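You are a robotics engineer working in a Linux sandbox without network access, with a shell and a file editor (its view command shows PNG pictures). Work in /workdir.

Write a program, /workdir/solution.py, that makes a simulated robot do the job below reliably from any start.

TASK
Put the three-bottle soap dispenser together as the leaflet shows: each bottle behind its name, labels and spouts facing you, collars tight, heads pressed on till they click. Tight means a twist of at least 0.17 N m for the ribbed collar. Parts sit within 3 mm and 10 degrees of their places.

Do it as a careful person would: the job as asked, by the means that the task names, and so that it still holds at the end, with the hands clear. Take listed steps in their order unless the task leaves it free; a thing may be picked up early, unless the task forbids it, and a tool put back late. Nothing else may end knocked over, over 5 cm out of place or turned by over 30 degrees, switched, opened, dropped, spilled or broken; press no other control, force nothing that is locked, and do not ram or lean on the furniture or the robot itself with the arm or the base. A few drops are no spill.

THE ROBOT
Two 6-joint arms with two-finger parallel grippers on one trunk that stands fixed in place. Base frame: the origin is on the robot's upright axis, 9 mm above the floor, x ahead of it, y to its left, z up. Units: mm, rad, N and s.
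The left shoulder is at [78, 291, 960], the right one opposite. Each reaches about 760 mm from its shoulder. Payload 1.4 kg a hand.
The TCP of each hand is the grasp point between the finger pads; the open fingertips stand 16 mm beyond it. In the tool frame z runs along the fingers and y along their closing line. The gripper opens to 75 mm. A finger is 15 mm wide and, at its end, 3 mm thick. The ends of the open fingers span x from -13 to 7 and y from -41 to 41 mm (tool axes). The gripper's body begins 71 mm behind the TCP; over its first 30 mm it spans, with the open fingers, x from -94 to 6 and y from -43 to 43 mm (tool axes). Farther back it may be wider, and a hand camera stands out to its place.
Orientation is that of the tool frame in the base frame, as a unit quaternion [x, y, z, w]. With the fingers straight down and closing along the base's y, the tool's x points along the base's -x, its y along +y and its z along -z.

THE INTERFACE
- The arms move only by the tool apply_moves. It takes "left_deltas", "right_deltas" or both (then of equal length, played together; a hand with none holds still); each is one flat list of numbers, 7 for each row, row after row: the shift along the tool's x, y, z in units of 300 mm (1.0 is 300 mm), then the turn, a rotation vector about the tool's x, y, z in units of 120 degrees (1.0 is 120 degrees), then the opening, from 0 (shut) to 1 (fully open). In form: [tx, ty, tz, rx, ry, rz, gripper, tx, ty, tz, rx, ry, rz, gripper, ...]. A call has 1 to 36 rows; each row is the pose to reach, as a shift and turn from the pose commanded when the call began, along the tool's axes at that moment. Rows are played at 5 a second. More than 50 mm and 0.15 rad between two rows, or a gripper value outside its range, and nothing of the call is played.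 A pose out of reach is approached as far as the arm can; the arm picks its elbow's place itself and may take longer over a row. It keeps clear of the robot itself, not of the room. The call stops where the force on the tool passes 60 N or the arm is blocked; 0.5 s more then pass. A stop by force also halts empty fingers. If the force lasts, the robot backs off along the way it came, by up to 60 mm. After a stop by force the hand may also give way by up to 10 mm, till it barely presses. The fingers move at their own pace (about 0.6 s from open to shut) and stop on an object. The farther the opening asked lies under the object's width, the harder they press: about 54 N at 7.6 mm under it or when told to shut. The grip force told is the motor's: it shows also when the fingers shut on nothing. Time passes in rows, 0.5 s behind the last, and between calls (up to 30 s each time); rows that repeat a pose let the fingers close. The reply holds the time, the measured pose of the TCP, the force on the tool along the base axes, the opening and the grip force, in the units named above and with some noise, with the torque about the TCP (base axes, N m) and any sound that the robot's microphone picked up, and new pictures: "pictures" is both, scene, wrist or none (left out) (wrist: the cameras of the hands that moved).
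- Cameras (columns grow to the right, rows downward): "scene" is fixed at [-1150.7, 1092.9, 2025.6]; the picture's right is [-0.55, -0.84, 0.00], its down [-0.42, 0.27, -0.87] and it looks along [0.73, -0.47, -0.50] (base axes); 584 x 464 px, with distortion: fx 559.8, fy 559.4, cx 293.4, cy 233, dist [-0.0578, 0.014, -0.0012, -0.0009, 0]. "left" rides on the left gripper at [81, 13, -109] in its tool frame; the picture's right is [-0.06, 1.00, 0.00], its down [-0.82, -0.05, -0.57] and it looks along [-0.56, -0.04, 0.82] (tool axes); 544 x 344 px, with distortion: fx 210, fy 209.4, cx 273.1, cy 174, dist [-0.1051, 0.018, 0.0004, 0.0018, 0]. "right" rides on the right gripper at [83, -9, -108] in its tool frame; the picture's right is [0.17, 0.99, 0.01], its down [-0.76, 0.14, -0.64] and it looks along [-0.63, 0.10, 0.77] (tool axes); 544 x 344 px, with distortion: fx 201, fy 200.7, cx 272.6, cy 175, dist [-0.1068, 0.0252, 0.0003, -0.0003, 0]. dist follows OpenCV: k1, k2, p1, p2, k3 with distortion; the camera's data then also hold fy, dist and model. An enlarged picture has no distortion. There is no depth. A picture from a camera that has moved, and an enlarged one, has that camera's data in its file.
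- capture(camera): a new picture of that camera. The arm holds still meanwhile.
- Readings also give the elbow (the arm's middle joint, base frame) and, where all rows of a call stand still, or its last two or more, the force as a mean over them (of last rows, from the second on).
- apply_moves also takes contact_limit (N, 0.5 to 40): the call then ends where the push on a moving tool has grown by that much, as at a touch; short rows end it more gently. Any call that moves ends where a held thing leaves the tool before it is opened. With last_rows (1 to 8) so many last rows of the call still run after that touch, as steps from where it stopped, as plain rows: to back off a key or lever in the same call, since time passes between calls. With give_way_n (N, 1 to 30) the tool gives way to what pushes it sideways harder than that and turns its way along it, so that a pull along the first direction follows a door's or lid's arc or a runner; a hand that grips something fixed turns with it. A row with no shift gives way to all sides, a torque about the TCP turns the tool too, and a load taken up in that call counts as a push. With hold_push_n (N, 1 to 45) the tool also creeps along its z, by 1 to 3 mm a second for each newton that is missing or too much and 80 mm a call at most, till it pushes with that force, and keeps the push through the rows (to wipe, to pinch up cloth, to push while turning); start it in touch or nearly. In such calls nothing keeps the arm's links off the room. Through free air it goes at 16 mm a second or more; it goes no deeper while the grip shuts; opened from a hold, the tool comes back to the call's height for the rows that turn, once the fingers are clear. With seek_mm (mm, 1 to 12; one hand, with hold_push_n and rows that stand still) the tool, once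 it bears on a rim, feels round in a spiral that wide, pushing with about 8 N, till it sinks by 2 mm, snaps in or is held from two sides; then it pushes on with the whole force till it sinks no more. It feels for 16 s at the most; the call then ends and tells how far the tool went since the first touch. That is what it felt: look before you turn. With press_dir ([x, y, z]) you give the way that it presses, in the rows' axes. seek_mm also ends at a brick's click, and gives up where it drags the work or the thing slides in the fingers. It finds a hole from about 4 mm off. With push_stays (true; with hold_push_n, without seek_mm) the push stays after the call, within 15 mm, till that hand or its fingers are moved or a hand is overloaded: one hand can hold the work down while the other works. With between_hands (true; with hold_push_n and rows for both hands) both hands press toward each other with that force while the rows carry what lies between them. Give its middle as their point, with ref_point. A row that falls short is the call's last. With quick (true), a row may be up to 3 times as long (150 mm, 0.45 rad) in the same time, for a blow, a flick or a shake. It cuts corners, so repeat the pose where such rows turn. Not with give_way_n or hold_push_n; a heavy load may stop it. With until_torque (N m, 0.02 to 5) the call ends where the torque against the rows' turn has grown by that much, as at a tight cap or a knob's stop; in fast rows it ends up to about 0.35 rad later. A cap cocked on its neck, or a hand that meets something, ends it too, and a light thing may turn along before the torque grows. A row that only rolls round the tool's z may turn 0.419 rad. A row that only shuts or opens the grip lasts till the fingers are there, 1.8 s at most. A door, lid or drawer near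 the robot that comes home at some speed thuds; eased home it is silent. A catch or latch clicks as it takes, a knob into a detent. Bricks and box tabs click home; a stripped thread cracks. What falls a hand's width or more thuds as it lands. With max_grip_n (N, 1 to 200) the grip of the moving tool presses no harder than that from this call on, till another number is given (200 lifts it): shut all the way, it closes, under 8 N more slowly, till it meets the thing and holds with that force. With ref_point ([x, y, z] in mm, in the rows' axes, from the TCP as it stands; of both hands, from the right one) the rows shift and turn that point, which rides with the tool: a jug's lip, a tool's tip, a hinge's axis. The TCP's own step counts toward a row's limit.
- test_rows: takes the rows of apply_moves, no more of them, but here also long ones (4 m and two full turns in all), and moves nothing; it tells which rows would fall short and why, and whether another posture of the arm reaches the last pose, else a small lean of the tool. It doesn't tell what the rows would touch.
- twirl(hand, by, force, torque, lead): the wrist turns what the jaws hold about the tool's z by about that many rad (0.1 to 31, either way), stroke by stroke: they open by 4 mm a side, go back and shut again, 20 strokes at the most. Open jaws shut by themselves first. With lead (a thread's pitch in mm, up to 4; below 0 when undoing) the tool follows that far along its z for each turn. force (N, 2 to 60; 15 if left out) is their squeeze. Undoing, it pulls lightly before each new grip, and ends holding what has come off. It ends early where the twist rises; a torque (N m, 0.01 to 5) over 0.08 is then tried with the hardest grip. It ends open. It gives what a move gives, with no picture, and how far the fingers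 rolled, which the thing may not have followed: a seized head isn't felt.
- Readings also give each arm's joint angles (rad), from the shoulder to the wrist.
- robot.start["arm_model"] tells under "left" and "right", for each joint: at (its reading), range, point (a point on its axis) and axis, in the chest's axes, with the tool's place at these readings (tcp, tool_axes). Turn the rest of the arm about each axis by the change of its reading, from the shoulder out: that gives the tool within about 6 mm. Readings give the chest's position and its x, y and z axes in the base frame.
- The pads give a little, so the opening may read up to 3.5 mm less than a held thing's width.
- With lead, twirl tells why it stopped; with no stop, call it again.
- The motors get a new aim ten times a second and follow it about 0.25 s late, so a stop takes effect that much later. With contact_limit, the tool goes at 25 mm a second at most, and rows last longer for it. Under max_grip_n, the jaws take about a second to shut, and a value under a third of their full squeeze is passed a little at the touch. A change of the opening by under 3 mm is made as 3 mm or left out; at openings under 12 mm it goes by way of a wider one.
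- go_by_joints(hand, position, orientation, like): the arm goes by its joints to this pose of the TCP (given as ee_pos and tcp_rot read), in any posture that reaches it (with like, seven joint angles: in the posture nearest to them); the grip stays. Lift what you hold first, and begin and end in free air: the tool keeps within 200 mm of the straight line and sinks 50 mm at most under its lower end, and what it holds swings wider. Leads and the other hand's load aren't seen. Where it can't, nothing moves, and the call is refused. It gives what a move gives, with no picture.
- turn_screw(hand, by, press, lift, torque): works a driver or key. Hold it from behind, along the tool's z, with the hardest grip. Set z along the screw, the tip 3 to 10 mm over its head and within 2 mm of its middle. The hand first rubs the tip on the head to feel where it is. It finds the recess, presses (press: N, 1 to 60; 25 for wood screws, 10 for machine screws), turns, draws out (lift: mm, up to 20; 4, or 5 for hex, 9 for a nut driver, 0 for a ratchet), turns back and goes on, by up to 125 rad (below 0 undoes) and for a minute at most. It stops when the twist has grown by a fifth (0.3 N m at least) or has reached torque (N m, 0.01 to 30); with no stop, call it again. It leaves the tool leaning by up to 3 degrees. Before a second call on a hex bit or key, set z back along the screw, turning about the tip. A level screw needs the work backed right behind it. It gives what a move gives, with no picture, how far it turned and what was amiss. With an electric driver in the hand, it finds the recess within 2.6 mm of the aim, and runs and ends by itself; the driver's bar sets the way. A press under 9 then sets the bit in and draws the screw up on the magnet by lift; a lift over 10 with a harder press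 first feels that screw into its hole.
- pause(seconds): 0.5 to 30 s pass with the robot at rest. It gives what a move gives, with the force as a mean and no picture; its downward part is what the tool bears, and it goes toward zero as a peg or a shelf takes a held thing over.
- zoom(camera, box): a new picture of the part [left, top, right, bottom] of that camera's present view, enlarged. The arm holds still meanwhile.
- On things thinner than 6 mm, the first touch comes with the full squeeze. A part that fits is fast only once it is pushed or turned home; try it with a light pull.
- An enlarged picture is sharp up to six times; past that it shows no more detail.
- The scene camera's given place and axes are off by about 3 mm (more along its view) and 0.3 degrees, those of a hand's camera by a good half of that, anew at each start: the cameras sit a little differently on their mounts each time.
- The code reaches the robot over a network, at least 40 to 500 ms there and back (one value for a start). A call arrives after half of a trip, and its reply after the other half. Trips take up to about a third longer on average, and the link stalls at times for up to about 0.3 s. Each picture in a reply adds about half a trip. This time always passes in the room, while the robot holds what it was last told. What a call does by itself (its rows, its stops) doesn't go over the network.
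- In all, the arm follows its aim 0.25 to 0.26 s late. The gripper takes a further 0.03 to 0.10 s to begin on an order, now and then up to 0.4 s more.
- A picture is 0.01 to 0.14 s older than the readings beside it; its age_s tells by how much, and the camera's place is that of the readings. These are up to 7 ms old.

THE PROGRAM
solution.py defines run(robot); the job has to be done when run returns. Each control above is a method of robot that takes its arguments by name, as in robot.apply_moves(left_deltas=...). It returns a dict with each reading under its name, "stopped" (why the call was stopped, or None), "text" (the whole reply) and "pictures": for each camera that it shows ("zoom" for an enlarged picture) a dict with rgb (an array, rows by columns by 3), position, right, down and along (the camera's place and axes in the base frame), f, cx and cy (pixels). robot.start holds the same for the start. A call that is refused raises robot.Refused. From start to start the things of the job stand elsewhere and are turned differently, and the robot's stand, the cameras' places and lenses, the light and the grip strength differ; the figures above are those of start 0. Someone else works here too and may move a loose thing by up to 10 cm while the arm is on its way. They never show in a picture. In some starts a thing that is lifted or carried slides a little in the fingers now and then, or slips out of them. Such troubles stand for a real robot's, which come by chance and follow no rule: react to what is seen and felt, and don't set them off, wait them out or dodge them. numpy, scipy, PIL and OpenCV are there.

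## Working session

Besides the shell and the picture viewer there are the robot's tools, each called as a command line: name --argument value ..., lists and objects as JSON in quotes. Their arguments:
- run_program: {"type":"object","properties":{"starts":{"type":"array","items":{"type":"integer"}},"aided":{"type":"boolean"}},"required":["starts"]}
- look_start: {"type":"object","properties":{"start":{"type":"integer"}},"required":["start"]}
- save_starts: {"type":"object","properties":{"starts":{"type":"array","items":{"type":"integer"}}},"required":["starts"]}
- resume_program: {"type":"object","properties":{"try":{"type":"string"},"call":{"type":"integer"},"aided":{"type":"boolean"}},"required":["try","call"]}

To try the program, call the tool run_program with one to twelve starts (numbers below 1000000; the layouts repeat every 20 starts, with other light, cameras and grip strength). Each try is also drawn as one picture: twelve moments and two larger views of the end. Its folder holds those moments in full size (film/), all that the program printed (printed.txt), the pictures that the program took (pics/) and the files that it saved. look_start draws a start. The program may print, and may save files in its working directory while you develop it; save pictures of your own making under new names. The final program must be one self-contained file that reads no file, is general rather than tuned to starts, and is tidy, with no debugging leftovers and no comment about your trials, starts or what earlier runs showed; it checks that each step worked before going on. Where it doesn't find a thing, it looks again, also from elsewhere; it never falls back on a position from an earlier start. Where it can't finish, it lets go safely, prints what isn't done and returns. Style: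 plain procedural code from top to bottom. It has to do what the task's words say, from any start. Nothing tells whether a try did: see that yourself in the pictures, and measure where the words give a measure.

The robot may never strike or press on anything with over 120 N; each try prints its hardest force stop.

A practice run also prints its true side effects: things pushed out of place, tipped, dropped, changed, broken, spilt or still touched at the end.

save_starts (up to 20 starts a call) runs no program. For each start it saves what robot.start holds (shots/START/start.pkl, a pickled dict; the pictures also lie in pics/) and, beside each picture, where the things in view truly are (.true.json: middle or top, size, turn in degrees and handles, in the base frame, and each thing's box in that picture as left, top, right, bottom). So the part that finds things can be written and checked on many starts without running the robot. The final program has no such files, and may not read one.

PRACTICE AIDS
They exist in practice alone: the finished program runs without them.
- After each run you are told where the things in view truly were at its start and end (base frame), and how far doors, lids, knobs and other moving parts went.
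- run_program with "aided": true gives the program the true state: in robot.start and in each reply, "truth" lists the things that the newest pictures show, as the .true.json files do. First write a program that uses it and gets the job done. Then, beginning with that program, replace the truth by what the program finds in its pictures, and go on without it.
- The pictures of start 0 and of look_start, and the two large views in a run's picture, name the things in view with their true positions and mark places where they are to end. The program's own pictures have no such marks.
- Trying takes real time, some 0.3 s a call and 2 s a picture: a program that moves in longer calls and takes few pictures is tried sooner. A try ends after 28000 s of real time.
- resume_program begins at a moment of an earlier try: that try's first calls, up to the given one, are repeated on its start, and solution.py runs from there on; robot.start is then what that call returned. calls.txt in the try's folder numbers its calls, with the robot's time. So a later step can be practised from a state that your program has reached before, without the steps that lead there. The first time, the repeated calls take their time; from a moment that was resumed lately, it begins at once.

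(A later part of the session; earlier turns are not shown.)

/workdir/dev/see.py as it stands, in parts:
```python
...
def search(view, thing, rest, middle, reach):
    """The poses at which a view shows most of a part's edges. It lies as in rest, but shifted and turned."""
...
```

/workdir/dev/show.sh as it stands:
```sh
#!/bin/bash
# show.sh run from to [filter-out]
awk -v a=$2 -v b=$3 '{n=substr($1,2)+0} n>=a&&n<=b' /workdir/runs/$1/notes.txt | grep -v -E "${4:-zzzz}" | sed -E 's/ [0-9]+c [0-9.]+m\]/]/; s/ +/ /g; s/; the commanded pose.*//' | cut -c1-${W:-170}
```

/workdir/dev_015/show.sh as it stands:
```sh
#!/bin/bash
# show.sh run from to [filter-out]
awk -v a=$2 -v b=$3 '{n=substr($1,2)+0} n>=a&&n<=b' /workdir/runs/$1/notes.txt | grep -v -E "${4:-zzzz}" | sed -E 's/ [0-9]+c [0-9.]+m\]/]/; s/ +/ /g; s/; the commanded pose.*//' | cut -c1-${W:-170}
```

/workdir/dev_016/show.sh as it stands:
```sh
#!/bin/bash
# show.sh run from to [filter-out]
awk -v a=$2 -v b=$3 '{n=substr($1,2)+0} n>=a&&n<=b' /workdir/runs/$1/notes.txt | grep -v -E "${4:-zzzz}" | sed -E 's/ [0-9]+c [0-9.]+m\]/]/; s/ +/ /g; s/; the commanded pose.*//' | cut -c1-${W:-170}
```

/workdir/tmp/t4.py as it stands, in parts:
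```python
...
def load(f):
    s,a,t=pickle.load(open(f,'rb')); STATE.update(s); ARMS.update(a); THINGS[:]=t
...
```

```bash
cd /workdir && grep -n -E "TROUBLE|blocked|out of reach" runs/019_start5{01,14,08,06}/notes.txt | cut -c1-220; W=210 bash dev/show.sh 019_start501 640 712 "true"
```

```text
runs/019_start501/notes.txt:217:[314 719s 54c 13.7m] TROUBLE the collar isn't where it was
runs/019_start501/notes.txt:442:[702 1823s 104c 41.9m] TEXT apply_moves ['heard: snap', 'stopped in row 6 (left hand): the arm was blocked; the commanded pose is now the measured one']
runs/019_start501/notes.txt:444:[704 1826s 104c 42.0m] TROUBLE a pose is out of reach
runs/019_start514/notes.txt:372:[631 1538s 86c 36.1m] TEXT apply_moves ['heard: snap', 'stopped in row 6 (right hand): the arm was blocked; the commanded pose is now the measured one']
runs/019_start514/notes.txt:400:[667 1616s 92c 38.6m] TEXT apply_moves ['heard: snap', 'stopped in row 6 (right hand): the arm was blocked; the commanded pose is now the measured one']
runs/019_start508/notes.txt:86:[91 171s 36c 3.8m] TROUBLE the bottle's label isn't in front
runs/019_start506/notes.txt:94:[106 187s 35c 4.2m] TROUBLE stopped in row 5 (left hand): the held thing left the tool; the commanded pose is now the measured one
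[640 1676s] shoved False [ 1.14 -1.33 4.75 -0.3 -0.28 -0.1 ] 23.0
[641 1678s] press 8 [ 0.77 -2.02 2.25 -0.47 -0.31 -0.01] 23.0 [0. 0.1 7.8]
[642 1681s] press 15 [ 1.49 -4.09 -0.74 -0.79 -0.37 0.02] 23.0 [-4.4 -2.6 11.2]
[643 1683s] press 22 [ 0.97 -6.81 -3.84 -1.49 -0.86 0.29] 23.0 [ 0.5 -0.6 19.7]
[644 1685s] TEXT apply_moves ['heard: snap']
[644 1685s] press 29 [ 3.35 -7.99 -14.71 -2.37 -1.46 0.21] 23.0 [-1.3 -1.8 22.4]
[646 1689s] shoved True [ 0.68 -1.37 0.19 -0.24 -0.51 0.14] 23.0
[653 1694s] CONFIRM head [ 0.61 -0.97 0.25 0.03 0.33 -0.6 ] quality 0.81
[653 1694s] CHECKPOINT STEP left head
[653 1694s] PLAN head right cost 4.53 lean -0.0 False [ 213.55 -114.04 0.11 -0. -0. 98.52] [ 60. -115. 0. -0. -0. -90.]
[657 1713s] again head [ 0.03 0.12 -0.21 0.02 -0.02 -0.11] quality 0.86
[657 1713s] miss [ 1.05 0.19 -45.87 -0.01 -0.28 0.06] True
[660 1719s] again head [ 0.09 -0.05 -0.12 -0. -0.02 0.19] quality 0.75
[660 1719s] miss [-0.16 -0.96 -0.43 -0.16 -0.18 -0.01] True
[661 1722s] closed 24.9 52.9 [ 0.92 -0.53 0.58 0.22 -0.1 -0.07]
[662 1724s] lifted 45 [3.34 0.72 5.41] [ 0.4 0.07 45.94] [-1.6 -0.3 -4.5]
[668 1734s] grip [-0.38 -0.06 0.93 0.07 -0.15 -0.07] cam [-0.01 0.05 0.33 0.08 0.1 -0.11] [[25, 37], [112, 145], [1, 1], [20, 20]] True 24.9
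[673 1748s] PLAN head left cost 1.93 lean 0.5 True [ 59.14 -112.82 0. -0. -0. -90. ] [-68. 0. 158. 0. 0. 0.]
[677 1763s] again head [ 1.99 0.59 0.49 -0.01 -0. -0.21] quality 0.82
[677 1763s] miss [ 5.54 2.08 -42.02 0.06 -0.55 -0.36] True
[680 1769s] again head [-0.41 0.13 0.23 -0.02 0.04 0.35] quality 0.88
[680 1769s] miss [ 0.68 -0.24 0.41 0.05 0.15 0.21] True
[681 1773s] closed 24.9 52.7 [-0.28 0.09 -0.15 -0.2 0.23 -0.22]
[682 1775s] lifted 45 [ 0.54 -1.62 9.43] [ 1.22 1.68 45.56] [ 0.4 0. -2.6]
[687 1782s] grip [ 0.19 -0.1 0.34 0.22 -0.48 0.3 ] cam [-0.14 -0.43 -0.31 -0.22 0.06 0.11] [[38, 52], [143, 164], [7, 8], [48, 49]] True 24.9
[687 1782s] stem [-67.37 -0.29 161.18] quality 0.76
[688 1789s] hover [ 0.39 0.43 -1.44 0.15 0.1 0.02]
[689 1792s] hover [ 0.41 -0.57 -0.11 -0.04 -0.08 0.11]
[690 1794s] down 169.6 [-0.51 0.52 -2.65 0.06 -0.13 -0.03] [-6.8 4.6 -0.4]
[691 1799s] felt 169.6 [-0.39 0.51 -1.53 0.02 -0.03 0.05] [ 3.1 -2.9 1.9]
[692 1801s] press 8 [ 0.71 -0.67 6.23 -0.31 0.1 -0.2 ] 23.5 [-1.7 0.9 7.1]
[693 1804s] press 15 [-1.01 -2.67 1.17 -1.15 0.09 -0.05] 23.5 [-3.8 1.8 9.8]
[694 1806s] press 22 [-0.34 -4.21 -1.26 -1.63 0.17 0.02] 23.5 [-1.1 1.6 18.7]
[696 1809s] shoved False [-1.13 -0.91 6.65 -0.29 0.2 0.16] 23.5
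[697 1812s] press 8 [-0.05 -2.13 3.31 -0.57 0.09 -0.08] 23.5 [-6.2 5. 4.3]
[698 1814s] press 15 [-0.54 -3.55 1.05 -0.97 0.01 0.04] 23.5 [ 0.3 0.4 13.9]
[699 1816s] press 22 [-1.31 -6.15 -3.54 -1.8 0.32 -0.12] 23.5 [ 2.6 -1.5 20.3]
[700 1818s] press 29 [-0.71 -7.86 -9.62 -2.84 0.58 -0.07] 23.5 [ 0.2 -1.7 25.2]
[701 1820s] press 36 [ -0.44 -8.78 -14.03 -3.15 0.61 -0.12] 23.5 [ 2. -3.4 32.3]
[702 1823s] TEXT apply_moves ['heard: snap', 'stopped in row 6 (left hand): the arm was blocked
[702 1823s] shoved True [ 2.06 1.52 -1.27 -0.24 -0.13 0.31] 23.5
[704 1826s] TROUBLE a pose is out of reach
[707 1831s] CHECKPOINT STEP left head
[708 1831s] FINAL shambo [-67.2 0.4 14.3 0. ] t0 | pumpst [-67.1 -0.7 31. -70. ] t0 | condbo [ 1.2 -0.9 14.3 -1. ] t0 | pumpst [ 1.3 -2. 31. -85. ] t0 | soapbo [69.3 -0.2 14.3 -1. ] t0 | pumpst [69.5 -1.2 31. 5
[710 1845s] END []
```

```bash
cd /workdir && cat dev/work.py
```

```text
# The height at which a part rests in the dispenser, how far above that it meets it, and how far above it may catch on its way down.
HOME = {"bottle": 14.4, "plate": 114.4, "stem": 31.2, "collar": 136.3, "head": 158.0}
ENTRY = {"bottle": 33.6, "plate": 21.8, "stem": 105.0, "collar": 32.9, "head": 11.2}
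LEDGES = {"bottle": [33.6], "plate": [21.8, 15.6], "stem": [30.8], "collar": [8.2], "head": [11.6]}


def at_height(T, z):
    return raised(T, z - T[2, 3])


def watch(hand, point, tools):
    """Puts a hand where it sees a point from the front while the other hand works at these poses."""
    busy = [joints_for(other(hand), raised(tool, rise)) for tool in tools for rise in (0, 130)]

    def penalty(eyes):
        across, back, up = unit(eyes) @ tools[-1][:3, 1], unit(eyes)[:, 1], unit(eyes)[:, 2]
        return np.linalg.norm(eyes, axis=1) / 200 - 1.5 * np.abs(across) + 2 * (up - 0.5) ** 2 + 8 * np.maximum(back + 0.5, 0)

    travel(hand, viewpoint(hand, point, (280, 350, 420, 500, 600, 700), busy, penalty), opening=80)


def home_in(hand, T, tries):
    for _ in range(tries):
        if np.linalg.norm(between(hand_pose(hand), T)[:3]) > 1.5:
            settle(hand, T)


def lift(hand, heights):
    """Draws the held part straight up by stages, and works it loose where it sticks."""
    # A leaning hand draws back as it pulls upward, which would wedge a part in its seat.
    ahead = hand_pose(hand)[:3, 2] * [1, 1, 0]
    start, stuck = pose(p=2.5 * ahead) @ hand_pose(hand), 0
    for height in heights:
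        while True:
            play(hand, straight(hand, raised(start, height), start=at_height(start, hand_pose(hand)[2, 3])))
            note('  lifted', height, lag(hand), between(start, hand_pose(hand))[:3], ARMS[hand]["force"])  #dev
            if lag(hand)[2] < 24:
                break
            doubt_kit(6)
            stuck += 1
            start = pose(p=rot(2, (-1) ** stuck) @ ahead * 2) @ start
            play(hand, quiver(joints_for(hand, at_height(start, hand_pose(hand)[2, 3] - 3))))
            if stuck > 3:
                raise Failed("the part sticks")


def take(thing, plan):
    """Finds a part again from above it and from round it, grips it and lifts it."""
    hand, kind = plan["hand"], thing["kind"]
    planned = thing["T"]
    travel(hand, raised(planned @ plan["tool"], 45), opening=plan["opening"])
    for doubt, tries in ((6, 1), (2, 2)):
        views = look(hand, extent(kind, thing["T"]))
        find_again(thing, views, doubt)
        check_stock(views[0])
        tool = thing["T"] @ plan["tool"]
        if np.linalg.norm(between(planned, thing["T"]) / ([12] * 3 + [0.25] * 3)) > 1:
            raise Failed(f"the {kind} lies differently")
        note('  miss', between(hand_pose(hand), tool) * [1, 1, 1, 57, 57, 57], ARMS[hand]["placed"])  #dev
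        home_in(hand, tool, tries)
    squeeze(hand, 0)
    width = ARMS[hand]["width"] / scale()
    note('  closed', round(width, 1), STATE["robot"].last[hand + "_finger_force"], p6(inv(hand_pose(hand)) @ tool))  #dev
    if not plan["width"] - 5 < width < plan["width"] + 3:
        raise Failed(f"the {kind} isn't gripped")
    centring = pose(p=apply(inv(hand_pose(hand)) @ tool, PAD) * [0, -1, 0])
    thing.update(hand=hand, grip=centring @ inv(hand_pose(hand)) @ thing["T"], width=width)
    ARMS[hand]["doubt"] = 1.0
    doubt_kit(1)
    lift(hand, (14, 28, 42, 80, LIFT[kind]) if kind == "stem" and upright(thing["T"]) else [LIFT[kind]])


def let_go(thing, T):
    """Leaves a part at this pose and draws the hand away upward."""
    hand = thing.pop("hand")
    thing["T"] = T
    play(hand, [ARMS[hand]["q"]] * 2)
    squeeze(hand, thing["width"] + 14)
    ARMS[hand]["doubt"] = 1.0
    doubt_kit(1)
    play(hand, straight(hand, raised(hand_pose(hand), 45)))


def set_down(thing, T):
    """Puts the held part down on a resting place, or hangs it into the rack."""
    hand = thing["hand"]
    if thing["kind"] == "stem" and upright(T):
        insert(thing, T)
    else:
        settle(hand, raised(T, 3) @ inv(thing["grip"]))
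        play(hand, straight(hand, raised(T, -2) @ inv(thing["grip"]), 2))
        T = at_height(pose(T[:3, :3], where(thing)[:3, 3]), T[2, 3])
    let_go(thing, T)


def fetch(thing, goal):
    """Brings a part over its goal, by way of a resting place if need be. Gives the goal as it is to be turned, and the views of it."""
    kind = thing["kind"]
    for _ in range(4):
        plan = plan_move(thing, goal)
        hand, to = plan["hand"], plan["to"]
        note('PLAN', kind, hand, 'cost %.2f lean %.1f' % (plan["cost"], plan["lean"]), plan["last"], p6(thing["T"]), p6(to))  #dev
        if not np.isfinite(plan["cost"]):
            break
        over = raised(to, 15 + (ENTRY[kind] if plan["last"] or (kind == "stem" and upright(to)) else 5))
        spot = at_height(to, min(over[2, 3] - 15, 130))[:3, 3]
        watch(other(hand), spot, [thing["T"] @ plan["tool"], to @ plan["tool"]])
        take(thing, plan)
        travel(hand, over @ inv(thing["grip"]))
        if parked(other(hand)):
            watch(other(hand), spot, [to @ plan["tool"]])
        views = measure_grip(thing, extent(kind, over, raised(to, -25 if kind == "head" else 0)))
        if plan["last"]:
            return to, views
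        set_down(thing, to)
        thing["rests"] = thing.get("rests", 0) + 1
    raise Failed(f"no way is found to move the {kind}")


def feel(thing, goal, radius):
    """Rubs the held part to and fro across its goal under a light push."""
    hand, here = thing["hand"], at_height(goal, where(thing)[2, 3])
    k, heading = np.arange(14), STATE["dice"].uniform(0, 2 * np.pi)
    sway = radius * np.sin(0.9 * k)
    steps = np.c_[sway * np.cos(heading + 0.25 * k), sway * np.sin(heading + 0.25 * k), np.zeros((14, 3)), 0.008 * radius * np.sin(1.4 * k)]
    path = joints_for(hand, np.array([shifted(here, step) @ inv(thing["grip"]) for step in steps]))
    tremor = 2.2 * FRICTION * STATE["dice"].choice([-1, 1], 6) * (-1.0) ** k[:, None]
    play(hand, list(np.vstack([path + tremor, quiver(path[0])[4:]]) + bearing(hand, path[0], here[:3, 3], 2.0)))


def shove(thing, goal, most):
    """Presses the held part down harder and harder, up to a force or till it clicks, and eases off."""
    hand, here, clicks = thing["hand"], at_height(goal, where(thing)[2, 3]), STATE["clicks"]
    q = joints_for(hand, here @ inv(thing["grip"]))
    push = bearing(hand, q, here[:3, 3], 1.0)
    try:
        for force in range(8, most + 1, 7):
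            play(hand, quiver(q + force * push)[4:], burst=7)
            note('  press', force, between(goal, where(thing)) * [1, 1, 1, 57, 57, 57], ARMS[hand]["width"], ARMS[hand]["force"])  #dev
            if STATE["clicks"] > clicks or here[2, 3] - where(thing)[2, 3] > 14 + 0.8 * force:
                break
        play(hand, [q + force * push / 2] + quiver(q + push)[4:], burst=7)
    except Failed as trouble:
        print("While pressing:", trouble)
    thing["clicked"] = STATE["clicks"] > clicks
    note('  shoved', thing["clicked"], between(goal, where(thing)) * [1, 1, 1, 57, 57, 57], ARMS[hand]["width"])  #dev


def sink(thing, goal, ledge, passed):
    """Lowers the held part to a height and pushes it past another. Where it catches, it feels about or comes down anew."""
    hand, kind = thing["hand"], thing["kind"]
    for attempt in range(10):
        aim = at_height(pose(p=(*STATE["dice"].normal(0, 0.1 * attempt, 2), 0)) @ goal, ledge - 1.5)
        if attempt:
            settle(hand, at_height(aim, max(where(thing)[2, 3], ledge) + 3) @ inv(thing["grip"]))
            note('  hover', between(goal, where(thing)) * [1, 1, 1, 57, 57, 57])  #dev
        path = straight(hand, aim @ inv(thing["grip"]), max(1.5, (where(thing)[2, 3] - ledge) / 12))
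        push = bearing(hand, path[-1], aim[:3, 3], 2.5)
        play(hand, path + [path[-1] + push * part for part in (0.3, 0.6, 1)])
        note('  down', ledge, between(at_height(goal, ledge), where(thing)) * [1, 1, 1, 57, 57, 57], ARMS[hand]["force"])  #dev
        if where(thing)[2, 3] > passed:
            feel(thing, aim, 1.5 + attempt % 3)
            note('  felt', ledge, between(at_height(goal, ledge), where(thing)) * [1, 1, 1, 57, 57, 57], ARMS[hand]["force"])  #dev
        if kind == "head":
            shove(thing, goal, 22)
        *aside, height = centre(kind, where(thing)) - centre(kind, at_height(goal, passed))
        if thing.get("clicked") or (height < 0 and np.hypot(*aside) < 6 - 0.2 * height):
            return
        if attempt % 3 == 1:
            settle(hand, at_height(goal, max(where(thing)[2, 3], ledge) + 3) @ inv(thing["grip"]))
            measure_grip(thing, extent(kind, where(thing), goal))
    raise Failed(f"the {kind} doesn't go home")


def hover(thing, T):
    for _ in range(3):
        settle(thing["hand"], T @ inv(thing["grip"]))
        note('  hover', between(T, where(thing)) * [1, 1, 1, 57, 57, 57])  #dev
        if np.linalg.norm(between(T, where(thing))[:3]) < 1.5:
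            return


def thread(thing, mouth):
    """Lowers a stem's tip into a hole. Where it comes down beside it, the stem is lifted and measured anew."""
    hand = thing["hand"]
    for attempt in range(6):
        aim = pose(p=(*STATE["dice"].normal(0, 0.6 * attempt, 2), 0)) @ mouth
        hover(thing, raised(aim, 3))
        tool = raised(aim, -11) @ inv(thing["grip"])
        settle(hand, tool, straight(hand, tool, 1.5))
        note('  threaded', between(raised(mouth, -11), where(thing)) * [1, 1, 1, 57, 57, 57])  #dev
        if np.linalg.norm(between(raised(mouth, -11), where(thing))[:3]) < 6:
            return
        settle(hand, raised(mouth, 10) @ inv(thing["grip"]))
        measure_grip(thing, extent("stem", where(thing), raised(mouth, -30)))
    raise Failed("the stem doesn't find its hole")


def insert(thing, goal):
    kind, home = thing["kind"], goal[2, 3]
    if kind == "stem":
        thread(thing, raised(goal, ENTRY[kind]))
    else:
        hover(thing, raised(goal, ENTRY[kind] + 3))
    for ledge in home + np.array(LEDGES[kind]):
        if where(thing)[2, 3] > ledge - 3:
            sink(thing, goal, ledge, ledge - (3.2 if kind == "head" else 2.5))
    if kind != "head":
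        sink(thing, goal, home, home + 1.5)


def confirm(thing, hand, goal):
    """Checks with both cameras, and in doubt also from elsewhere, that a part sits at its goal."""
    kind = thing["kind"]
    points = extent(kind, goal, raised(goal, 10))
    views = [view for arm in (hand, other(hand)) for view in look(arm, points) if ARMS[arm]["placed"]]
    for side in (0, -1, 1):
        if side or not views:
            view = inspect(centre(kind, goal), lambda eyes: unit(eyes) @ [2 * side, 2, 0])
            views = views[-2:] + ([view, enlarge(view, points)] if view else [])
        T, quality = match(thing, views, goal, 2, free=True) if views else (goal, 0)
        off = np.linalg.norm(centre(kind, T) - centre(kind, goal))
        note('CONFIRM', kind, between(goal, T) * [1, 1, 1, 57, 57, 57], 'quality %.2f' % quality); tell(thing, T)  #dev
        if quality > 0.35 and off < (4.5 if kind == "collar" else 3) and T[:3, 2] @ goal[:3, 2] > np.cos(0.12):
            thing["T"] = pose(rot(2, between(goal, T)[5]) @ goal[:3, :3], goal[:3, 3])
            return
    if quality < 0.35 and "seat" not in thing:
        lose(thing)
    thing["T"] = T
    raise Failed(f"the {kind} isn't seen in its place")


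def stem_axis(seat, views):
    """Where the top of a seat's stem truly stands."""
    stem = next(thing for thing in of_kind("stem") if thing.get("seat") == seat)
    T, quality = match(stem, views, stem["T"], 1.5)
    note('  stem', apply(T, (0, 0, 130)), 'quality %.2f' % quality); tell(stem, T)  #dev
    if quality > 0.35 and np.linalg.norm(apply(T, (0, 0, 130))[:2] - [seat, 0]) < 4:
        stem["T"] = T
    return apply(stem["T"], (0, 0, 130))[:2]
```

```bash
cd /workdir && cat dev/calls.py; python3 dev/calls.py 019_start501 701 708 | cut -c1-400; python3 - <<'E'
import pickle
f=open('runs/019_start501/log.pkl','rb'); n=0
while True:
    try: name,kw,r=pickle.load(f)
    except EOFError: break
    if 702<=n<=707: print(n,name,r['text'][:1200]); print()
    n+=1
E
```

```text
"""calls.py RUN from to: commanded end pose against the reached one"""
import sys; sys.path.insert(0,'/workdir/dev')
from replay import *
exec(open('/workdir/dev/kin.py').read())
np.set_printoptions(precision=2,suppress=True,linewidth=220)
L=entries(sys.argv[1]); a,b=int(sys.argv[2]),int(sys.argv[3])
cmd={h:read_pose(L[0][2],h) for h in SIDE}
for i,(n,k,r) in enumerate(L):
    if n!='apply_moves': continue
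    for h in SIDE:
        if h+'_deltas' in k:
            rows=np.reshape(k[h+'_deltas'],(-1,7)); d=rows[-1]
            cmd[h]=cmd[h]@pose(expm(d[3:6]*np.radians(120)),d[:3]*300)
            if a<=i<=b: print(i,h[0],len(rows),'t%.0f'%r['time_s'],'cmd',cmd[h][:3,3].round(0),'miss',(between(cmd[h],read_pose(r,h))*[1,1,1,57,57,57]).round(0),'q',read_joints(r,h),'w%.1f'%r[h+'_gripper_width'],'F',np.round(r[h+'_ft_force']),'Tz',r[h+'_ft_torque'][2],(r['stopped'] or '')[:70])
    if r['stopped']: cmd={h:read_pose(r,h) if h+'_deltas' in k else cmd[h] for h in SIDE}
701 l 6 t1820 cmd [389.  80. 799.] miss [103. -62. 121. -17. -29.   0.] q [-0.62  0.71  1.12  0.85 -0.24 -0.46] w23.5 F [ 2. -3. 32.] Tz 0.0 
702 l 6 t1823 cmd [364.  95. 783.] miss [136. -79. 151. -21. -38.   0.] q [-0.62  0.7   1.12  0.82 -0.25 -0.46] w23.5 F [0. 1. 5.] Tz 0.07 stopped in row 6 (left hand): the arm was blocked; the commanded pose 
703 l 2 t1824 cmd [500.  15. 933.] miss [-1.  0.  0.  0.  0. -0.] q [-0.62  0.69  1.12  0.83 -0.25 -0.46] w23.5 F [-4.  2.  2.] Tz 0.0 
704 l 3 t1826 cmd [500.  15. 933.] miss [ 1.  1.  2. -0. -0.  0.] q [-0.61  0.69  1.11  0.83 -0.25 -0.46] w36.5 F [ 2. -0.  0.] Tz 0.02 
705 l 1 t1828 cmd [500.  15. 933.] miss [ 1.  1.  2. -0. -0.  0.] q [-0.61  0.69  1.11  0.83 -0.25 -0.46] w36.5 F [ 1. -1.  0.] Tz 0.06 
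706 l 3 t1829 cmd [500.  15. 933.] miss [ 1.  1.  2. -0. -0.  0.] q [-0.61  0.69  1.11  0.83 -0.25 -0.46] w36.5 F [ 1. -1. -0.] Tz -0.02 
707 l 5 t1831 cmd [500.  16. 971.] miss [ -7.   5. -25.   0.   1.  -0.] q [-0.62  0.69  1.07  0.9  -0.25 -0.46] w36.5 F [ 6. -3.  0.] Tz -0.03 
702 apply_moves time_s: 1822.9
left_ee_pos: [500.1, 15.4, 933.4]
left_tcp_rot: [0.042, 0.96, -0.025, 0.276]
left_ft_force: [0.3, 1.0, 4.6]
left_ft_torque: [-0.02, 0.02, 0.07]
left_gripper_width: 23.5
left_finger_force: 52.9
left_joint angles: [0.616, 0.696, 0.0, 1.117, 0.822, 1.822, 0.463]
left_elbow: [214.1, 191.0, 1162.9]
right_ee_pos: [294.4, -189.4, 1057.5]
right_tcp_rot: [-0.356, 0.818, 0.156, 0.423]
right_ft_force: [0.7, 0.0, 0.1]
right_ft_torque: [0.03, 0.02, 0.0]
right_gripper_width: 75.0
right_finger_force: 0.0
right_joint angles: [0.241, -0.649, 0.0, 2.182, 0.744, 1.157, -0.386]
right_elbow: [-76.0, -333.0, 1170.0]
left joints allow a turn about the tool's z of: [2.618, -1.571]
chest position: [0.0, 0.0, 960.1]
chest axes: [[1.0, 0.0, 0.0], [0.0, 1.0, 0.0], [0.0, 0.0, 1.0]]
heard: snap
stops so far: 1
stopped in row 6 (left hand): the arm was blocked; the commanded pose is now the measured one

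703 apply_moves time_s: 1824.3
left_ee_pos: [499.2, 15.9, 933.6]
left_tcp_rot: [0.043, 0.961, -0.025, 0.273]
left_ft_force: [-3.9, 2.3, 2.2]
left_mean force: [-3.17, 2.29, 2.33]
left_ft_torque: [0.05, -0.08, 0.0]
left_gripper_width: 23.5
left_finger_force: 53.0
left_joint angles: [0.616, 0.695, 0.0, 1.117, 0.826, 1.817, 0.463]
left_elbow: [214.1, 191.0, 1162.9]
right_ee_pos: [294.4, -189.4, 1057.5]
right_tcp_rot: [-0.356, 0.818, 0.156, 0.423]
right_ft_force: [0.8, 0.4, 0.2]
right_mean force: [0.12, 0.04, 0.44]
right_ft_torque: [-0.01, 0.03, 0.02]
right_gripper_width: 75.0
right_finger_force: 0.2
right_joint angles: [0.241, -0.649, 0.0, 2.182, 0.744, 1.157, -0.386]
right_elbow: [-76.0, -333.0, 1170.0]
left joints allow a turn about the tool's z of: [2.618, -1.571]
chest position: [-0.1, 0.0, 960.1]
chest axes: [[1.0, 0.0, 0.0001], [0.0, 1.0, 0.0], [-0.0001, 0.0, 1.0]]
stops so far: 1

704 apply_moves time_s: 1826.1
left_ee_pos: [500.7, 16.4, 935.1]
left_tcp_rot: [0.041, 0.96, -0.025, 0.277]
left_ft_force: [2.0, -0.5, 0.3]
left_mean force: [1.65, -1.1, 0.71]
left_ft_torque: [0.02, -0.02, 0.02]
left_gripper_width: 36.5
left_finger_force: 0.2
left_joint angles: [0.614, 0.693, 0.0, 1.114, 0.826, 1.82, 0.464]
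left_elbow: [214.1, 191.0, 1162.9]
left hand out of reach, approached as far as the arm can: row 1 (row 1: the arm can't take that pose from this posture; short by 0.0 mm and 0.07 rad)
right_ee_pos: [294.4, -189.4, 1057.5]
right_tcp_rot: [-0.356, 0.818, 0.156, 0.423]
right_ft_force: [0.9, -0.1, 0.1]
right_mean force: [0.48, 0.07, 0.34]
right_ft_torque: [-0.01, 0.0, 0.01]
right_gripper_width: 75.0
right_finger_force: 0.1
right_joint angles: [0.241, -0.649, 0.0, 2.182, 0.744, 1.157, -0.386]
right_elbow: [-76.0, -333.0, 1170.0]
left joints allow a turn about the tool's z of: [2.618, -1.571]
chest position: [0.0, 0.0, 960.1]
chest axes: [[1.0, 0.0, 0.0], [0.0, 1.0, 0.0], [0.0, 0.0, 1.0]]
stops so far: 1

705 apply_moves time_s: 1827.5
left_ee_pos: [500.7, 16.4, 935.1]
left_tcp_rot: [0.041, 0.96, -0.025, 0.277]
left_ft_force: [0.7, -0.6, 0.4]
left_mean force: [1.26, -0.57, 0.54]
left_ft_torque: [0.04, -0.05, 0.06]
left_gripper_width: 36.5
left_finger_force: 0.0
left_joint angles: [0.614, 0.693, 0.0, 1.114, 0.826, 1.82, 0.464]
left_elbow: [214.1, 191.0, 1162.9]
right_ee_pos: [294.4, -189.4, 1057.5]
right_tcp_rot: [-0.356, 0.818, 0.156, 0.423]
right_ft_force: [-0.2, 0.2, 0.1]
right_mean force: [0.29, -0.24, 0.41]
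right_ft_torque: [-0.04, 0.02, 0.02]
right_gripper_width: 75.0
right_finger_force: 0.0
right_joint angles: [0.241, -0.649, 0.0, 2.182, 0.744, 1.157, -0.386]
right_elbow: [-76.0, -333.0, 1170.0]
left joints allow a turn about the tool's z of: [2.618, -1.571]
chest position: [0.0, 0.0, 960.1]
chest axes: [[1.0, 0.0, 0.0], [0.0, 1.0, 0.0], [0.0, 0.0, 1.0]]
stops so far: 1

706 apply_moves time_s: 1829.0
left_ee_pos: [500.7, 16.4, 935.1]
left_tcp_rot: [0.041, 0.96, -0.025, 0.277]
left_ft_force: [1.4, -0.6, -0.1]
left_mean force: [1.02, -0.64, 0.67]
left_ft_torque: [0.02, -0.02, -0.02]
left_gripper_width: 36.5
left_finger_force: 0.3
left_joint angles: [0.614, 0.693, 0.0, 1.114, 0.826, 1.82, 0.464]
left_elbow: [214.1, 191.0, 1162.9]
right_ee_pos: [294.4, -189.4, 1057.5]
right_tcp_rot: [-0.356, 0.818, 0.156, 0.423]
right_ft_force: [0.0, 0.1, 0.2]
right_mean force: [0.35, -0.31, 0.17]
right_ft_torque: [-0.05, 0.0, 0.01]
right_gripper_width: 75.0
right_finger_force: 0.0
right_joint angles: [0.241, -0.649, 0.0, 2.182, 0.744, 1.157, -0.386]
right_elbow: [-76.0, -333.0, 1170.0]
left joints allow a turn about the tool's z of: [2.618, -1.571]
chest position: [0.0, 0.0, 960.1]
chest axes: [[1.0, 0.0, 0.0], [0.0, 1.0, 0.0], [0.0, 0.0, 1.0]]
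stops so far: 1

707 apply_moves time_s: 1831.1
left_ee_pos: [492.6, 20.3, 946.4]
left_tcp_rot: [0.044, 0.963, -0.018, 0.264]
left_ft_force: [5.5, -2.9, 0.2]
left_ft_torque: [-0.07, 0.01, -0.03]
left_gripper_width: 36.5
left_finger_force: 0.1
left_joint angles: [0.616, 0.686, 0.0, 1.073, 0.904, 1.82, 0.464]
left_elbow: [213.1, 192.1, 1163.7]
right_ee_pos: [294.4, -189.4, 1057.5]
right_tcp_rot: [-0.356, 0.818, 0.156, 0.423]
right_ft_force: [0.4, 0.7, 0.2]
right_ft_torque: [0.0, -0.03, 0.02]
right_gripper_width: 75.0
right_finger_force: 0.0
right_joint angles: [0.241, -0.649, 0.0, 2.182, 0.744, 1.157, -0.386]
right_elbow: [-76.0, -333.0, 1170.0]
left joints allow a turn about the tool's z of: [2.618, -1.571]
chest position: [0.0, 0.0, 960.1]
chest axes: [[1.0, 0.0, 0.0], [0.0, 1.0, 0.0], [0.0, 0.0, 1.0]]
stops so far: 1
```

```bash
cd /workdir && cat > tmp/p.py <<'E'
import glob,re
for f in sorted(glob.glob('runs/01[3-9]_*/notes.txt')):
    L=open(f).read().split('\n'); out=[]; lean=None; last=0
    for i,l in enumerate(L):
        m=re.search(r'PLAN head (\w+) .* lean (\S+) True',l)
        if m: lean=m.group(1)[0]+m.group(2)
        m=re.search(r'press (\d+) .*\[\s*(\S+)\s+(\S+)\s+(\S+)\s*\]$',l)
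        if m: last=int(m.group(1)); F=m.group(4)
        if 'TEXT' in l and ('snap' in l or 'blocked' in l) and lean:
            out.append('%s:%d(%s)%s%s'%(lean,last+7,F,'s' if 'snap' in l else '', 'B' if 'blocked' in l else ''))
    if out: print(f.split('/')[1],' '.join(out))
E
python3 tmp/p.py
```

```text
Traceback (most recent call last):
  File "/workdir/tmp/p.py", line 10, in <module>
    out.append('%s:%d(%s)%s%s'%(lean,last+7,F,'s' if 'snap' in l else '', 'B' if 'blocked' in l else ''))
                                            ^
NameError: name 'F' is not defined. Did you mean: 'f'?
```

```bash
cd /workdir && cat dev/plan.py dev/kin.py
```

```text
# The point of the finger pads that meets a part, and what else there is to keep clear of.
PAD = np.array([-1.0, 0.0, 8.5])
TABLE = [box(-2000, 2000, -2000, 2000, -500, 0), box(-500, 500, 200, 500, 0, 290), box(-900, -490, -100, 500, 0, 80)]
TRUNK = [box(-300, 140, -410, 410, 810, 910), box(-300, 70, -110, 110, 0, 1700)]
JOINT_MARGIN = np.array([0.1, 0.1, 0.3, 0.05, 0.15, 0.08])
LEANS = np.r_[-1.5, -1.2, -0.9, np.arange(-0.5, 1.65, 0.1)]

# Ways to take each kind of part: the point held, the heading, the width there, the opening before, and whether
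# the part can be mounted so. Each is repeated round the part's axis so many times. LIFT frees a part from its seat.
HOLDS = {
    "bottle": (36, [((0, 0, 113), 0, 23, 46, True)]),
    "plate": (2, [((x, 0, z), 0, 40, 58, z == 5) for x in (-34, 34) for z in (5, 9)]
              + [((x, 0, z), np.pi / 2, 42, 63, False) for x in (-34, 34) for z in (7, 10.5)]),
    "stem": (36, [((0, 0, 121), 0, 13.4, 36, True)]),
    "collar": (36, [((0, 0, 11.5), 0, 34, 50, True)]),
    "head": (36, [((0, 0, 16), 0, 26, 44, True)]),
}
FALLEN_HOLDS = {"bottle": [((0, 0, z), 0, 50, 72, False) for z in (20, 50, 80)], "stem": [((0, 0, 82), 0, 13, 30, False)]}
LIFT = {"bottle": 60, "plate": 45, "stem": 125, "collar": 60, "head": 45}
BEST_LEAN = {"bottle": 0.2, "plate": 0.3, "stem": 0.5, "collar": 0.35, "head": 0.25}
REGRIP_COST = 1.5


def hand_balls(hand, width):
    """Balls (x, y, z, radius) that cover the hand, in the tool's frame and the kit's units."""
    blade = [(14, 1.6, (4, -5)), (7, 2.2, (3.5, -3, -10.5)), (-1, 2.9, (3, -6, -16)), (-10, 3.6, (2, -10, -22)),
             (-22, 6, (0, -14, -29)), (-37, 9, (-3, -20, -42)), (-55, 13, (-7, -34, -62)), (-66, 8, (-81,))]
    balls = [(x, side * (width / 2 + r), z, r) for z, r, xs in blade for x in xs for side in (-1, 1)]
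    balls += [(x, y, -88, 18) for x in (-10, -44, -78) for y in (-32, 0, 32)]
    balls += [(-44, 0, -125, 38), (-44, 0, -170, 42), (20, 0, -135, 18), (55, 0, -135, 18), (*apply(ARMS[hand]["mount"], (0, 0, -22)), 24)]
    return np.array(balls) / scale()


def part_balls(kind, T):
    """Small balls on a grid through a part."""
    grids = [np.meshgrid(*[np.linspace(a, b, int((b - a) / 16) + 2) for a, b in zip(shape["low"] + 2, shape["high"] - 2)])
             for shape in SHAPES[kind] if shape["kind"] != "hole"]
    points = apply(T, np.vstack([np.stack(grid, -1).reshape(-1, 3) for grid in grids]))
    return np.c_[points, np.full(len(points), 2.0)]


def obstacles(skip=None):
    trunk = [dict(shape, low=shape["low"] / scale(), high=shape["high"] / scale()) for shape in TRUNK]
    return [(TABLE, EYE), (trunk, to_kit(EYE))] + standing(skip)[1:]


def gaps(tools, balls, things):
    """For each tool pose and each ball, the room left to the nearest of the things."""
    points = balls[:, :3] @ np.swapaxes(tools[..., :3, :3], -1, -2) + tools[..., None, :3, 3]
    least = np.full(points.shape[:-1], np.inf)
    for shapes, T in things:
        local = apply(inv(T), points)
        for shape in shapes:
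            if shape["kind"] != "hole":
                offset, half = np.abs(local - (shape["low"] + shape["high"]) / 2), (shape["high"] - shape["low"]) / 2
                x, y, z = np.moveaxis(np.maximum(offset - half, 0), -1, 0)
                flat = np.hypot(x, y) if shape["kind"] == "box" else np.maximum(np.hypot(offset[..., 0], offset[..., 1]) - half[1], 0)
                least = np.minimum(least, np.hypot(flat, z))
    return least - balls[:, 3]


def strain(hand, tools):
    """How awkward tool poses are for an arm: infinite where it can't take them."""
    q = joints_for(hand, tools)
    room = np.minimum(q - LOW, HIGH - q) - JOINT_MARGIN
    cost = ([0, 0.5, 3, 1, 1, 1] * np.exp(-np.maximum(room, 0) / [0.2, 0.2, 0.3, 0.15, 0.3, 0.2])).sum(-1)
    cost += (np.maximum(SIDE[hand] * to_base(tools)[..., 1, 3] - 100, 0) / 90) ** 2
    return np.where((room > 0).all(-1), cost + 0.3 * q[..., 4] ** 2 + 0.15 * q[..., 5] ** 2, np.inf)


def wrist_lever(hand, tools):
    """How far the fingers stand out from under the wrist, whose joints are the softest."""
    q = joints_for(hand, tools)
    outward = np.stack([np.cos(q[..., 0]), np.sin(q[..., 0])], -1)
    return np.linalg.norm(tools[..., :2, :3] @ (PAD - WRIST) + LINK * np.sin(q[..., 1:4].sum(-1))[..., None] * outward, axis=-1)


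def crowding(hand, tools, opening, things):
    """What it costs that the hand comes near things: infinite where it would touch."""
    balls = hand_balls(hand, opening * scale())
    room = (gaps(tools, balls, things) - np.clip((10 - balls[:, 2]) / 12, 0.3, 4)) / np.clip(-balls[:, 2] / 10, 2, 8)
    return np.where(room.min(-1) > 0, 2 * np.exp(-np.maximum(room.min(-1), 0)), np.inf)


def holds(thing, deeper=0):
    """All ways to hold a part: the tool's poses in its frame, by turn and by way, and for each way its data."""
    count, ways = HOLDS[thing["kind"]]
    ways = ways + ([] if upright(thing["T"]) else FALLEN_HOLDS.get(thing["kind"], []))
    ways = [{"tool": pose(facing(heading, lean), point) @ pose(p=([0, 0, deeper] - PAD) / scale()), "lean": lean, "width": width, "opening": opening, "mounts": mounts}
            for point, heading, width, opening, mounts in ways for lean in LEANS]
    turns = np.array([pose(rot(2, 2 * np.pi * k / count)) for k in range(count)])
    return turns[:, None] @ np.array([way["tool"] for way in ways]), ways


def own_costs(thing):
    """Infinite for each way to hold a part in which the part itself is in the hand's way. The fingers fit into the plate's holes."""
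    tools, ways = holds(thing)
    costs = np.array([crowding("left", tools[:, k], way["width"] + 6, [(SHAPES[thing["kind"]], EYE)]) for k, way in enumerate(ways)]).T
    return np.where(np.isfinite(costs) | [thing["kind"] == "plate" and not way["mounts"] and abs(way["lean"]) < 0.85 for way in ways], 0, np.inf)


def hold_costs(hand, thing, T, deeper=0):
    """The cost of each way to hold a part at this pose, and to come to it from above."""
    tools, ways = holds(thing, deeper)
    tools = T @ tools
    costs = np.maximum(strain(hand, tools), 0.5 * strain(hand, raised(tools, LIFT[thing["kind"]])))
    for width, opening in {(way["width"], way["opening"]) for way in ways}:
        chosen = np.isfinite(costs) & [way["opening"] == opening for way in ways]
        stages = ((0, width), (0, opening), (20, opening), (45, opening))
        costs[chosen] += np.max([crowding(hand, raised(tools[chosen], rise), gap, obstacles(thing)) for rise, gap in stages], 0)
    return costs + [(way["lean"] - BEST_LEAN[thing["kind"]]) ** 2 for way in ways]


def by_turn(first, second):
    """Costs of taking a part at one pose and leaving it at another, for each turn about its axis on the way."""
    return np.array([first + np.roll(second, -k, 0) for k in range(len(first))])


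def flange_gap(A, B):
    """How far apart a stem's flange is at two poses."""
    return np.linalg.norm(apply(A, (0, 0, 106)) - apply(B, (0, 0, 106)))


def propped(T):
    """Whether a stem at this pose stands up though it hangs in no hole."""
    return upright(T) and T[2, 3] < 20 and min(flange_gap(T, hole) for hole in RACK_HOLES) > 13


def free_holes(thing):
    """The rack's holes in which no other stem hangs, the nearest first."""
    others = [stem["T"] for stem in of_kind("stem") if stem is not thing]
    return sorted((hole for hole in RACK_HOLES if all(flange_gap(T, hole) > 20 for T in others)), key=lambda hole: flange_gap(thing["T"], hole))


def resting_places(thing):
    """Where a part can be put down to be taken anew. One that has fallen over may also be laid down another way round."""
    kind, T = thing["kind"], thing["T"]
    if kind == "plate":
        return [pose(p=(x, 0, NECK_Z)) for x in (-PITCH / 2, PITCH / 2)]
    spots = [pose(p=(x, y, 0)) for x in range(-300, 301, 60) for y in (-115, -40)]
    lying = pose(p=extent(kind, T).mean(0) * [-1, -1, 0]) @ T
    laid = [] if upright(T) else [spot @ pose(rot(2, STATE["dice"].uniform(0, 2 * np.pi))) @ lying for spot in spots]
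    places = [place for place in laid + spots * (kind != "stem") if gaps(place, part_balls(kind, EYE), standing(thing)[1:]).min() > 24]
    return places + (free_holes(thing) if kind == "stem" and laid else [])


def plan_move(thing, goal):
    """The next move that brings a part to its goal, or to a resting place from which it gets there better."""
    kind = thing["kind"]
    tools, ways = holds(thing)
    count, own = len(tools), own_costs(thing)
    fits = np.where((np.arange(count) == 0) | (kind not in ("bottle", "head")), 0, np.inf)
    take = {hand: hold_costs(hand, thing, thing["T"]) + own for hand in ARMS}
    give = {hand: 2 * hold_costs(hand, thing, goal) + own + [0 if way["mounts"] else np.inf for way in ways] for hand in ARMS}
    if kind == "head":
        give = {hand: give[hand] + (wrist_lever(hand, goal @ tools) / 70) ** 2 for hand in ARMS}
    plans = [(by_turn(take[hand], give[hand]) + fits[:, None, None], hand, goal) for hand in ARMS]
    if min(plan[0].min() for plan in plans) > REGRIP_COST:
        for place in resting_places(thing):
            rest = {hand: hold_costs(hand, thing, place) for hand in ARMS}
            onward = np.min([by_turn(give[hand], rest[hand]).min((1, 2)) for hand in ARMS], 0)
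            onward = by_turn(fits, onward).min(1) + REGRIP_COST * (1 + thing.get("rests", 0))
            if not upright(place):
                onward = np.r_[min(onward[0], 20), np.full(count - 1, np.inf)]
            plans += [(by_turn(take[hand], rest[hand]) + onward[:, None, None], hand, place) for hand in ARMS]
    costs, hand, place = min(plans, key=lambda plan: plan[0].min())
    turn, heading, way = np.unravel_index(costs.argmin(), costs.shape)
    return dict(ways[way], cost=costs.min(), hand=hand, tool=tools[heading, way], last=place is goal, to=place @ pose(rot(2, 2 * np.pi * turn / count)))
import numpy as np
import cv2
from scipy.spatial.transform import Rotation

SIDE = {"left": -1.0, "right": 1.0}
UPPER, FORE, BEND, LINK = 264.0, 252.25, 0.24, 74.0
WRIST = np.array([-44.0, 0.0, -166.3])
LOW = np.array([-2.55, -1.535, 0.24, -1.535, -1.535, -2.059])
HIGH = np.array([2.55, 2.059, 3.054, 1.535, 1.535, 2.059])


def rot(axis, angle):
    c, s = np.cos(angle), np.sin(angle)
    i, j = (axis + 1) % 3, (axis + 2) % 3
    R = np.eye(3)
    R[i, i], R[i, j], R[j, i], R[j, j] = c, -s, s, c
    return R


def expm(v):
    return cv2.Rodrigues(np.asarray(v, float))[0]


def logm(R):
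    return Rotation.from_matrix(R).as_rotvec()


def pose(R=None, p=(0, 0, 0)):
    T = np.eye(4)
    if R is not None:
        T[:3, :3] = R
    T[:3, 3] = p
    return T


def inv(T):
    return np.linalg.inv(T)


def apply(T, p):
    return np.asarray(p, float) @ T[:3, :3].T + T[:3, 3]


def raised(T, height):
    return pose(p=(0, 0, height)) @ T


def upright(T):
    return T[2, 2] > 0.9


def between(A, B):
    """The shift and the turn, along the outer axes, that take pose A to pose B."""
    return np.r_[B[:3, 3] - A[:3, 3], logm(B[:3, :3] @ A[:3, :3].T)]


def chain(hand, q):
    """The tool's pose, and a point on each joint's axis and that axis."""
    base = np.array([60.0, -300.0 * SIDE[hand], 960.0])
    R = rot(2, q[0])
    out, side, up = R.T
    shoulder = base + 20.0 * out
    a, b, c = q[1], q[1] + q[2] - BEND, q[1] + q[2] + q[3]
    elbow = shoulder + UPPER * (np.sin(a) * out + np.cos(a) * up)
    pitch = elbow + FORE * (np.sin(b) * out + np.cos(b) * up)
    R4 = R @ rot(1, c)
    wrist = pitch + LINK * R4[:, 2]
    R6 = R4 @ rot(0, q[4]) @ rot(2, q[5])
    points = np.array([base, shoulder, elbow, pitch, wrist, wrist])
    axes = np.array([up, side, side, side, R4[:, 0], R6[:, 2]])
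    return pose(R6, wrist - R6 @ WRIST), points, axes


def fk(hand, q):
    return chain(hand, q)[0]


def ik(hand, T):
    """Joint angles for tool poses. Where the arm is too short, its elbow comes out straight."""
    x, y, z = np.moveaxis(T[..., :3, :3] @ WRIST + T[..., :3, 3] - [60.0, -300.0 * SIDE[hand], 960.0], -1, 0)
    q0 = np.arctan2(y, x)
    ahead, left, up = np.moveaxis(T[..., :3, :3], (-2, -1), (0, 1))
    out, side = np.cos(q0) * ahead + np.sin(q0) * left, np.cos(q0) * left - np.sin(q0) * ahead
    pitch = np.arctan2(out[2], up[2]) % (2 * np.pi)
    r, z = np.hypot(x, y) - 20.0 - LINK * np.sin(pitch), z - LINK * np.cos(pitch)
    elbow = np.arccos(np.clip((r * r + z * z - UPPER ** 2 - FORE ** 2) / (2 * UPPER * FORE), -1, 1))
    q1 = np.arctan2(r, z) - np.arctan2(FORE * np.sin(elbow), UPPER + FORE * np.cos(elbow))
    return np.stack([q0, q1, elbow + BEND, pitch - q1 - elbow - BEND, -np.arcsin(np.clip(side[2], -1, 1)), np.arctan2(side[0], side[1])], -1)


def facing(heading, lean):
    """Tool axes with a level closing line: fingers down, leaning toward the heading."""
    return rot(2, heading) @ rot(1, np.pi - lean)


def read_joints(reply, hand):
    q, s = reply[hand + "_joint angles"], SIDE[hand]
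    return np.array([s * q[0], q[1], q[3], q[4], s * (q[5] - np.pi / 2), s * q[6]])


def read_pose(reply, hand):
    return pose(Rotation.from_quat(reply[hand + "_tcp_rot"]).as_matrix(), reply[hand + "_ee_pos"])


def jacobian(hand, q, point=None):
    """Shift of a point that rides with the tool (mm) and the tool's turn, for each joint."""
    T, points, axes = chain(hand, q)
    point = T[:3, 3] if point is None else point
    return np.vstack([np.cross(axes, point - points).T, axes.T])
```

```bash
cd /workdir && sed -i "s/out=\[\]; lean=None; last=0/out=[]; lean=None; last=0; F=None/" tmp/p.py && python3 tmp/p.py
```

```text
013_start1 r0.5:7(None)s r0.5:7(None)B
013_start10 r0.6:7(None)s r0.6:7(None)B
013_start13 r0.8:7(None)sB
013_start15 r0.5:7(None)s r0.5:7(None)B
013_start17 l0.7:7(None)s l0.7:7(None)B
013_start19 r0.6:7(None)s r0.6:7(None)B
013_start2 r0.8:7(None)s r0.8:7(None)B
013_start3 r0.7:7(None)s r0.7:7(None)B
013_start4 r0.6:7(None)s r0.6:7(None)B
013_start5 l0.8:7(None)s l0.8:7(None)B
013_start7 r0.7:7(None)s r0.7:7(None)B
013_start9 l0.7:7(None)s l0.7:7(None)B
014_start109 l-0.0:7(None)s l0.1:7(None)s l0.1:7(None)s
014_start117 l0.3:7(None)s l0.1:7(None)s l0.1:7(None)s
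015_start201 r0.4:22(10.)s r0.5:22(10.5)s l0.5:22(12.5)s
015_start202 l0.6:36(23.9)s l0.5:22(10.4)s l0.4:15(3.1)s
015_start203 r0.6:36(26.5)sB l0.5:36(25.1)s l0.5:36(26.4)s
015_start204 l0.4:36(24.)s l0.4:36(24.3)s l0.3:36(24.)s
015_start206 l0.6:15(6.2)s l0.5:22(10.1)s l0.6:22(10.3)s
015_start210 r0.5:36(24.9)s l0.6:36(25.8)sB l0.4:36(25.2)s
015_start215 l0.6:29(21.1)s l0.5:36(25.2)s
015_start219 r0.5:22(13.3)s r0.6:15(7.8)s l0.5:22(12.8)s
016_start308 l0.6:22(10.3)s l0.5:36(24.1)s l0.7:36(26.3)s
016_start309 l0.2:22(12.4)s l0.2:22(12.9)s l0.1:22(10.3)s
016_start311 l0.5:22(15.4)s l0.4:22(13.9)s l0.5:22(12.3)s
016_start312 r0.5:36(25.9)s l0.4:36(25.1)s l0.4:36(27.4)s
016_start313 l0.3:29(21.3)s l0.3:22(13.9)s l0.3:29(19.)s
016_start314 r0.6:36(26.1)sB r0.6:22(14.6)s l0.5:29(19.2)s
016_start315 r0.5:15(9.8)s l0.6:15(7.9)s l0.5:15(8.2)s
016_start316 r0.4:36(26.3)s r0.5:36(24.)s l0.5:36(26.1)s
016_start317 l0.3:15(5.1)s l0.2:15(4.9)s l0.2:22(11.7)s
016_start318 r0.4:7(None)s l0.5:15(6.3)s l0.6:22(13.4)s
019_start500 l0.4:15(5.9)s l0.5:15(5.)s l0.2:15(4.8)s
019_start501 r0.4:36(24.9)s r0.5:29(19.7)s l0.5:43(32.3)sB
019_start504 l0.4:22(10.9)s l0.4:22(13.4)s l0.3:22(11.4)s
019_start505 l0.4:29(19.6)s l0.3:36(26.4)s l0.2:29(21.8)s
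019_start506 l0.6:7(None)s l0.4:15(7.7)s l0.6:22(12.7)s
019_start507 l0.4:22(12.3)s l0.3:22(14.5)s l0.4:22(11.5)s
019_start508 l0.6:15(6.4)s l0.5:15(6.2)s l0.7:15(5.3)s
019_start510 r0.5:22(9.)s l0.5:29(20.)s l0.4:22(12.1)s
019_start512 r0.5:29(20.9)s l0.4:22(14.6)s l0.4:36(25.8)s
019_start514 r0.6:36(26.2)sB r0.7:36(26.4)sB l0.5:36(24.6)s
019_start515 r0.5:36(27.2)s l0.6:36(26.3)s l0.5:36(24.9)s
019_start518 r0.4:29(19.5)s l0.5:29(20.)s l0.6:22(12.1)s
```

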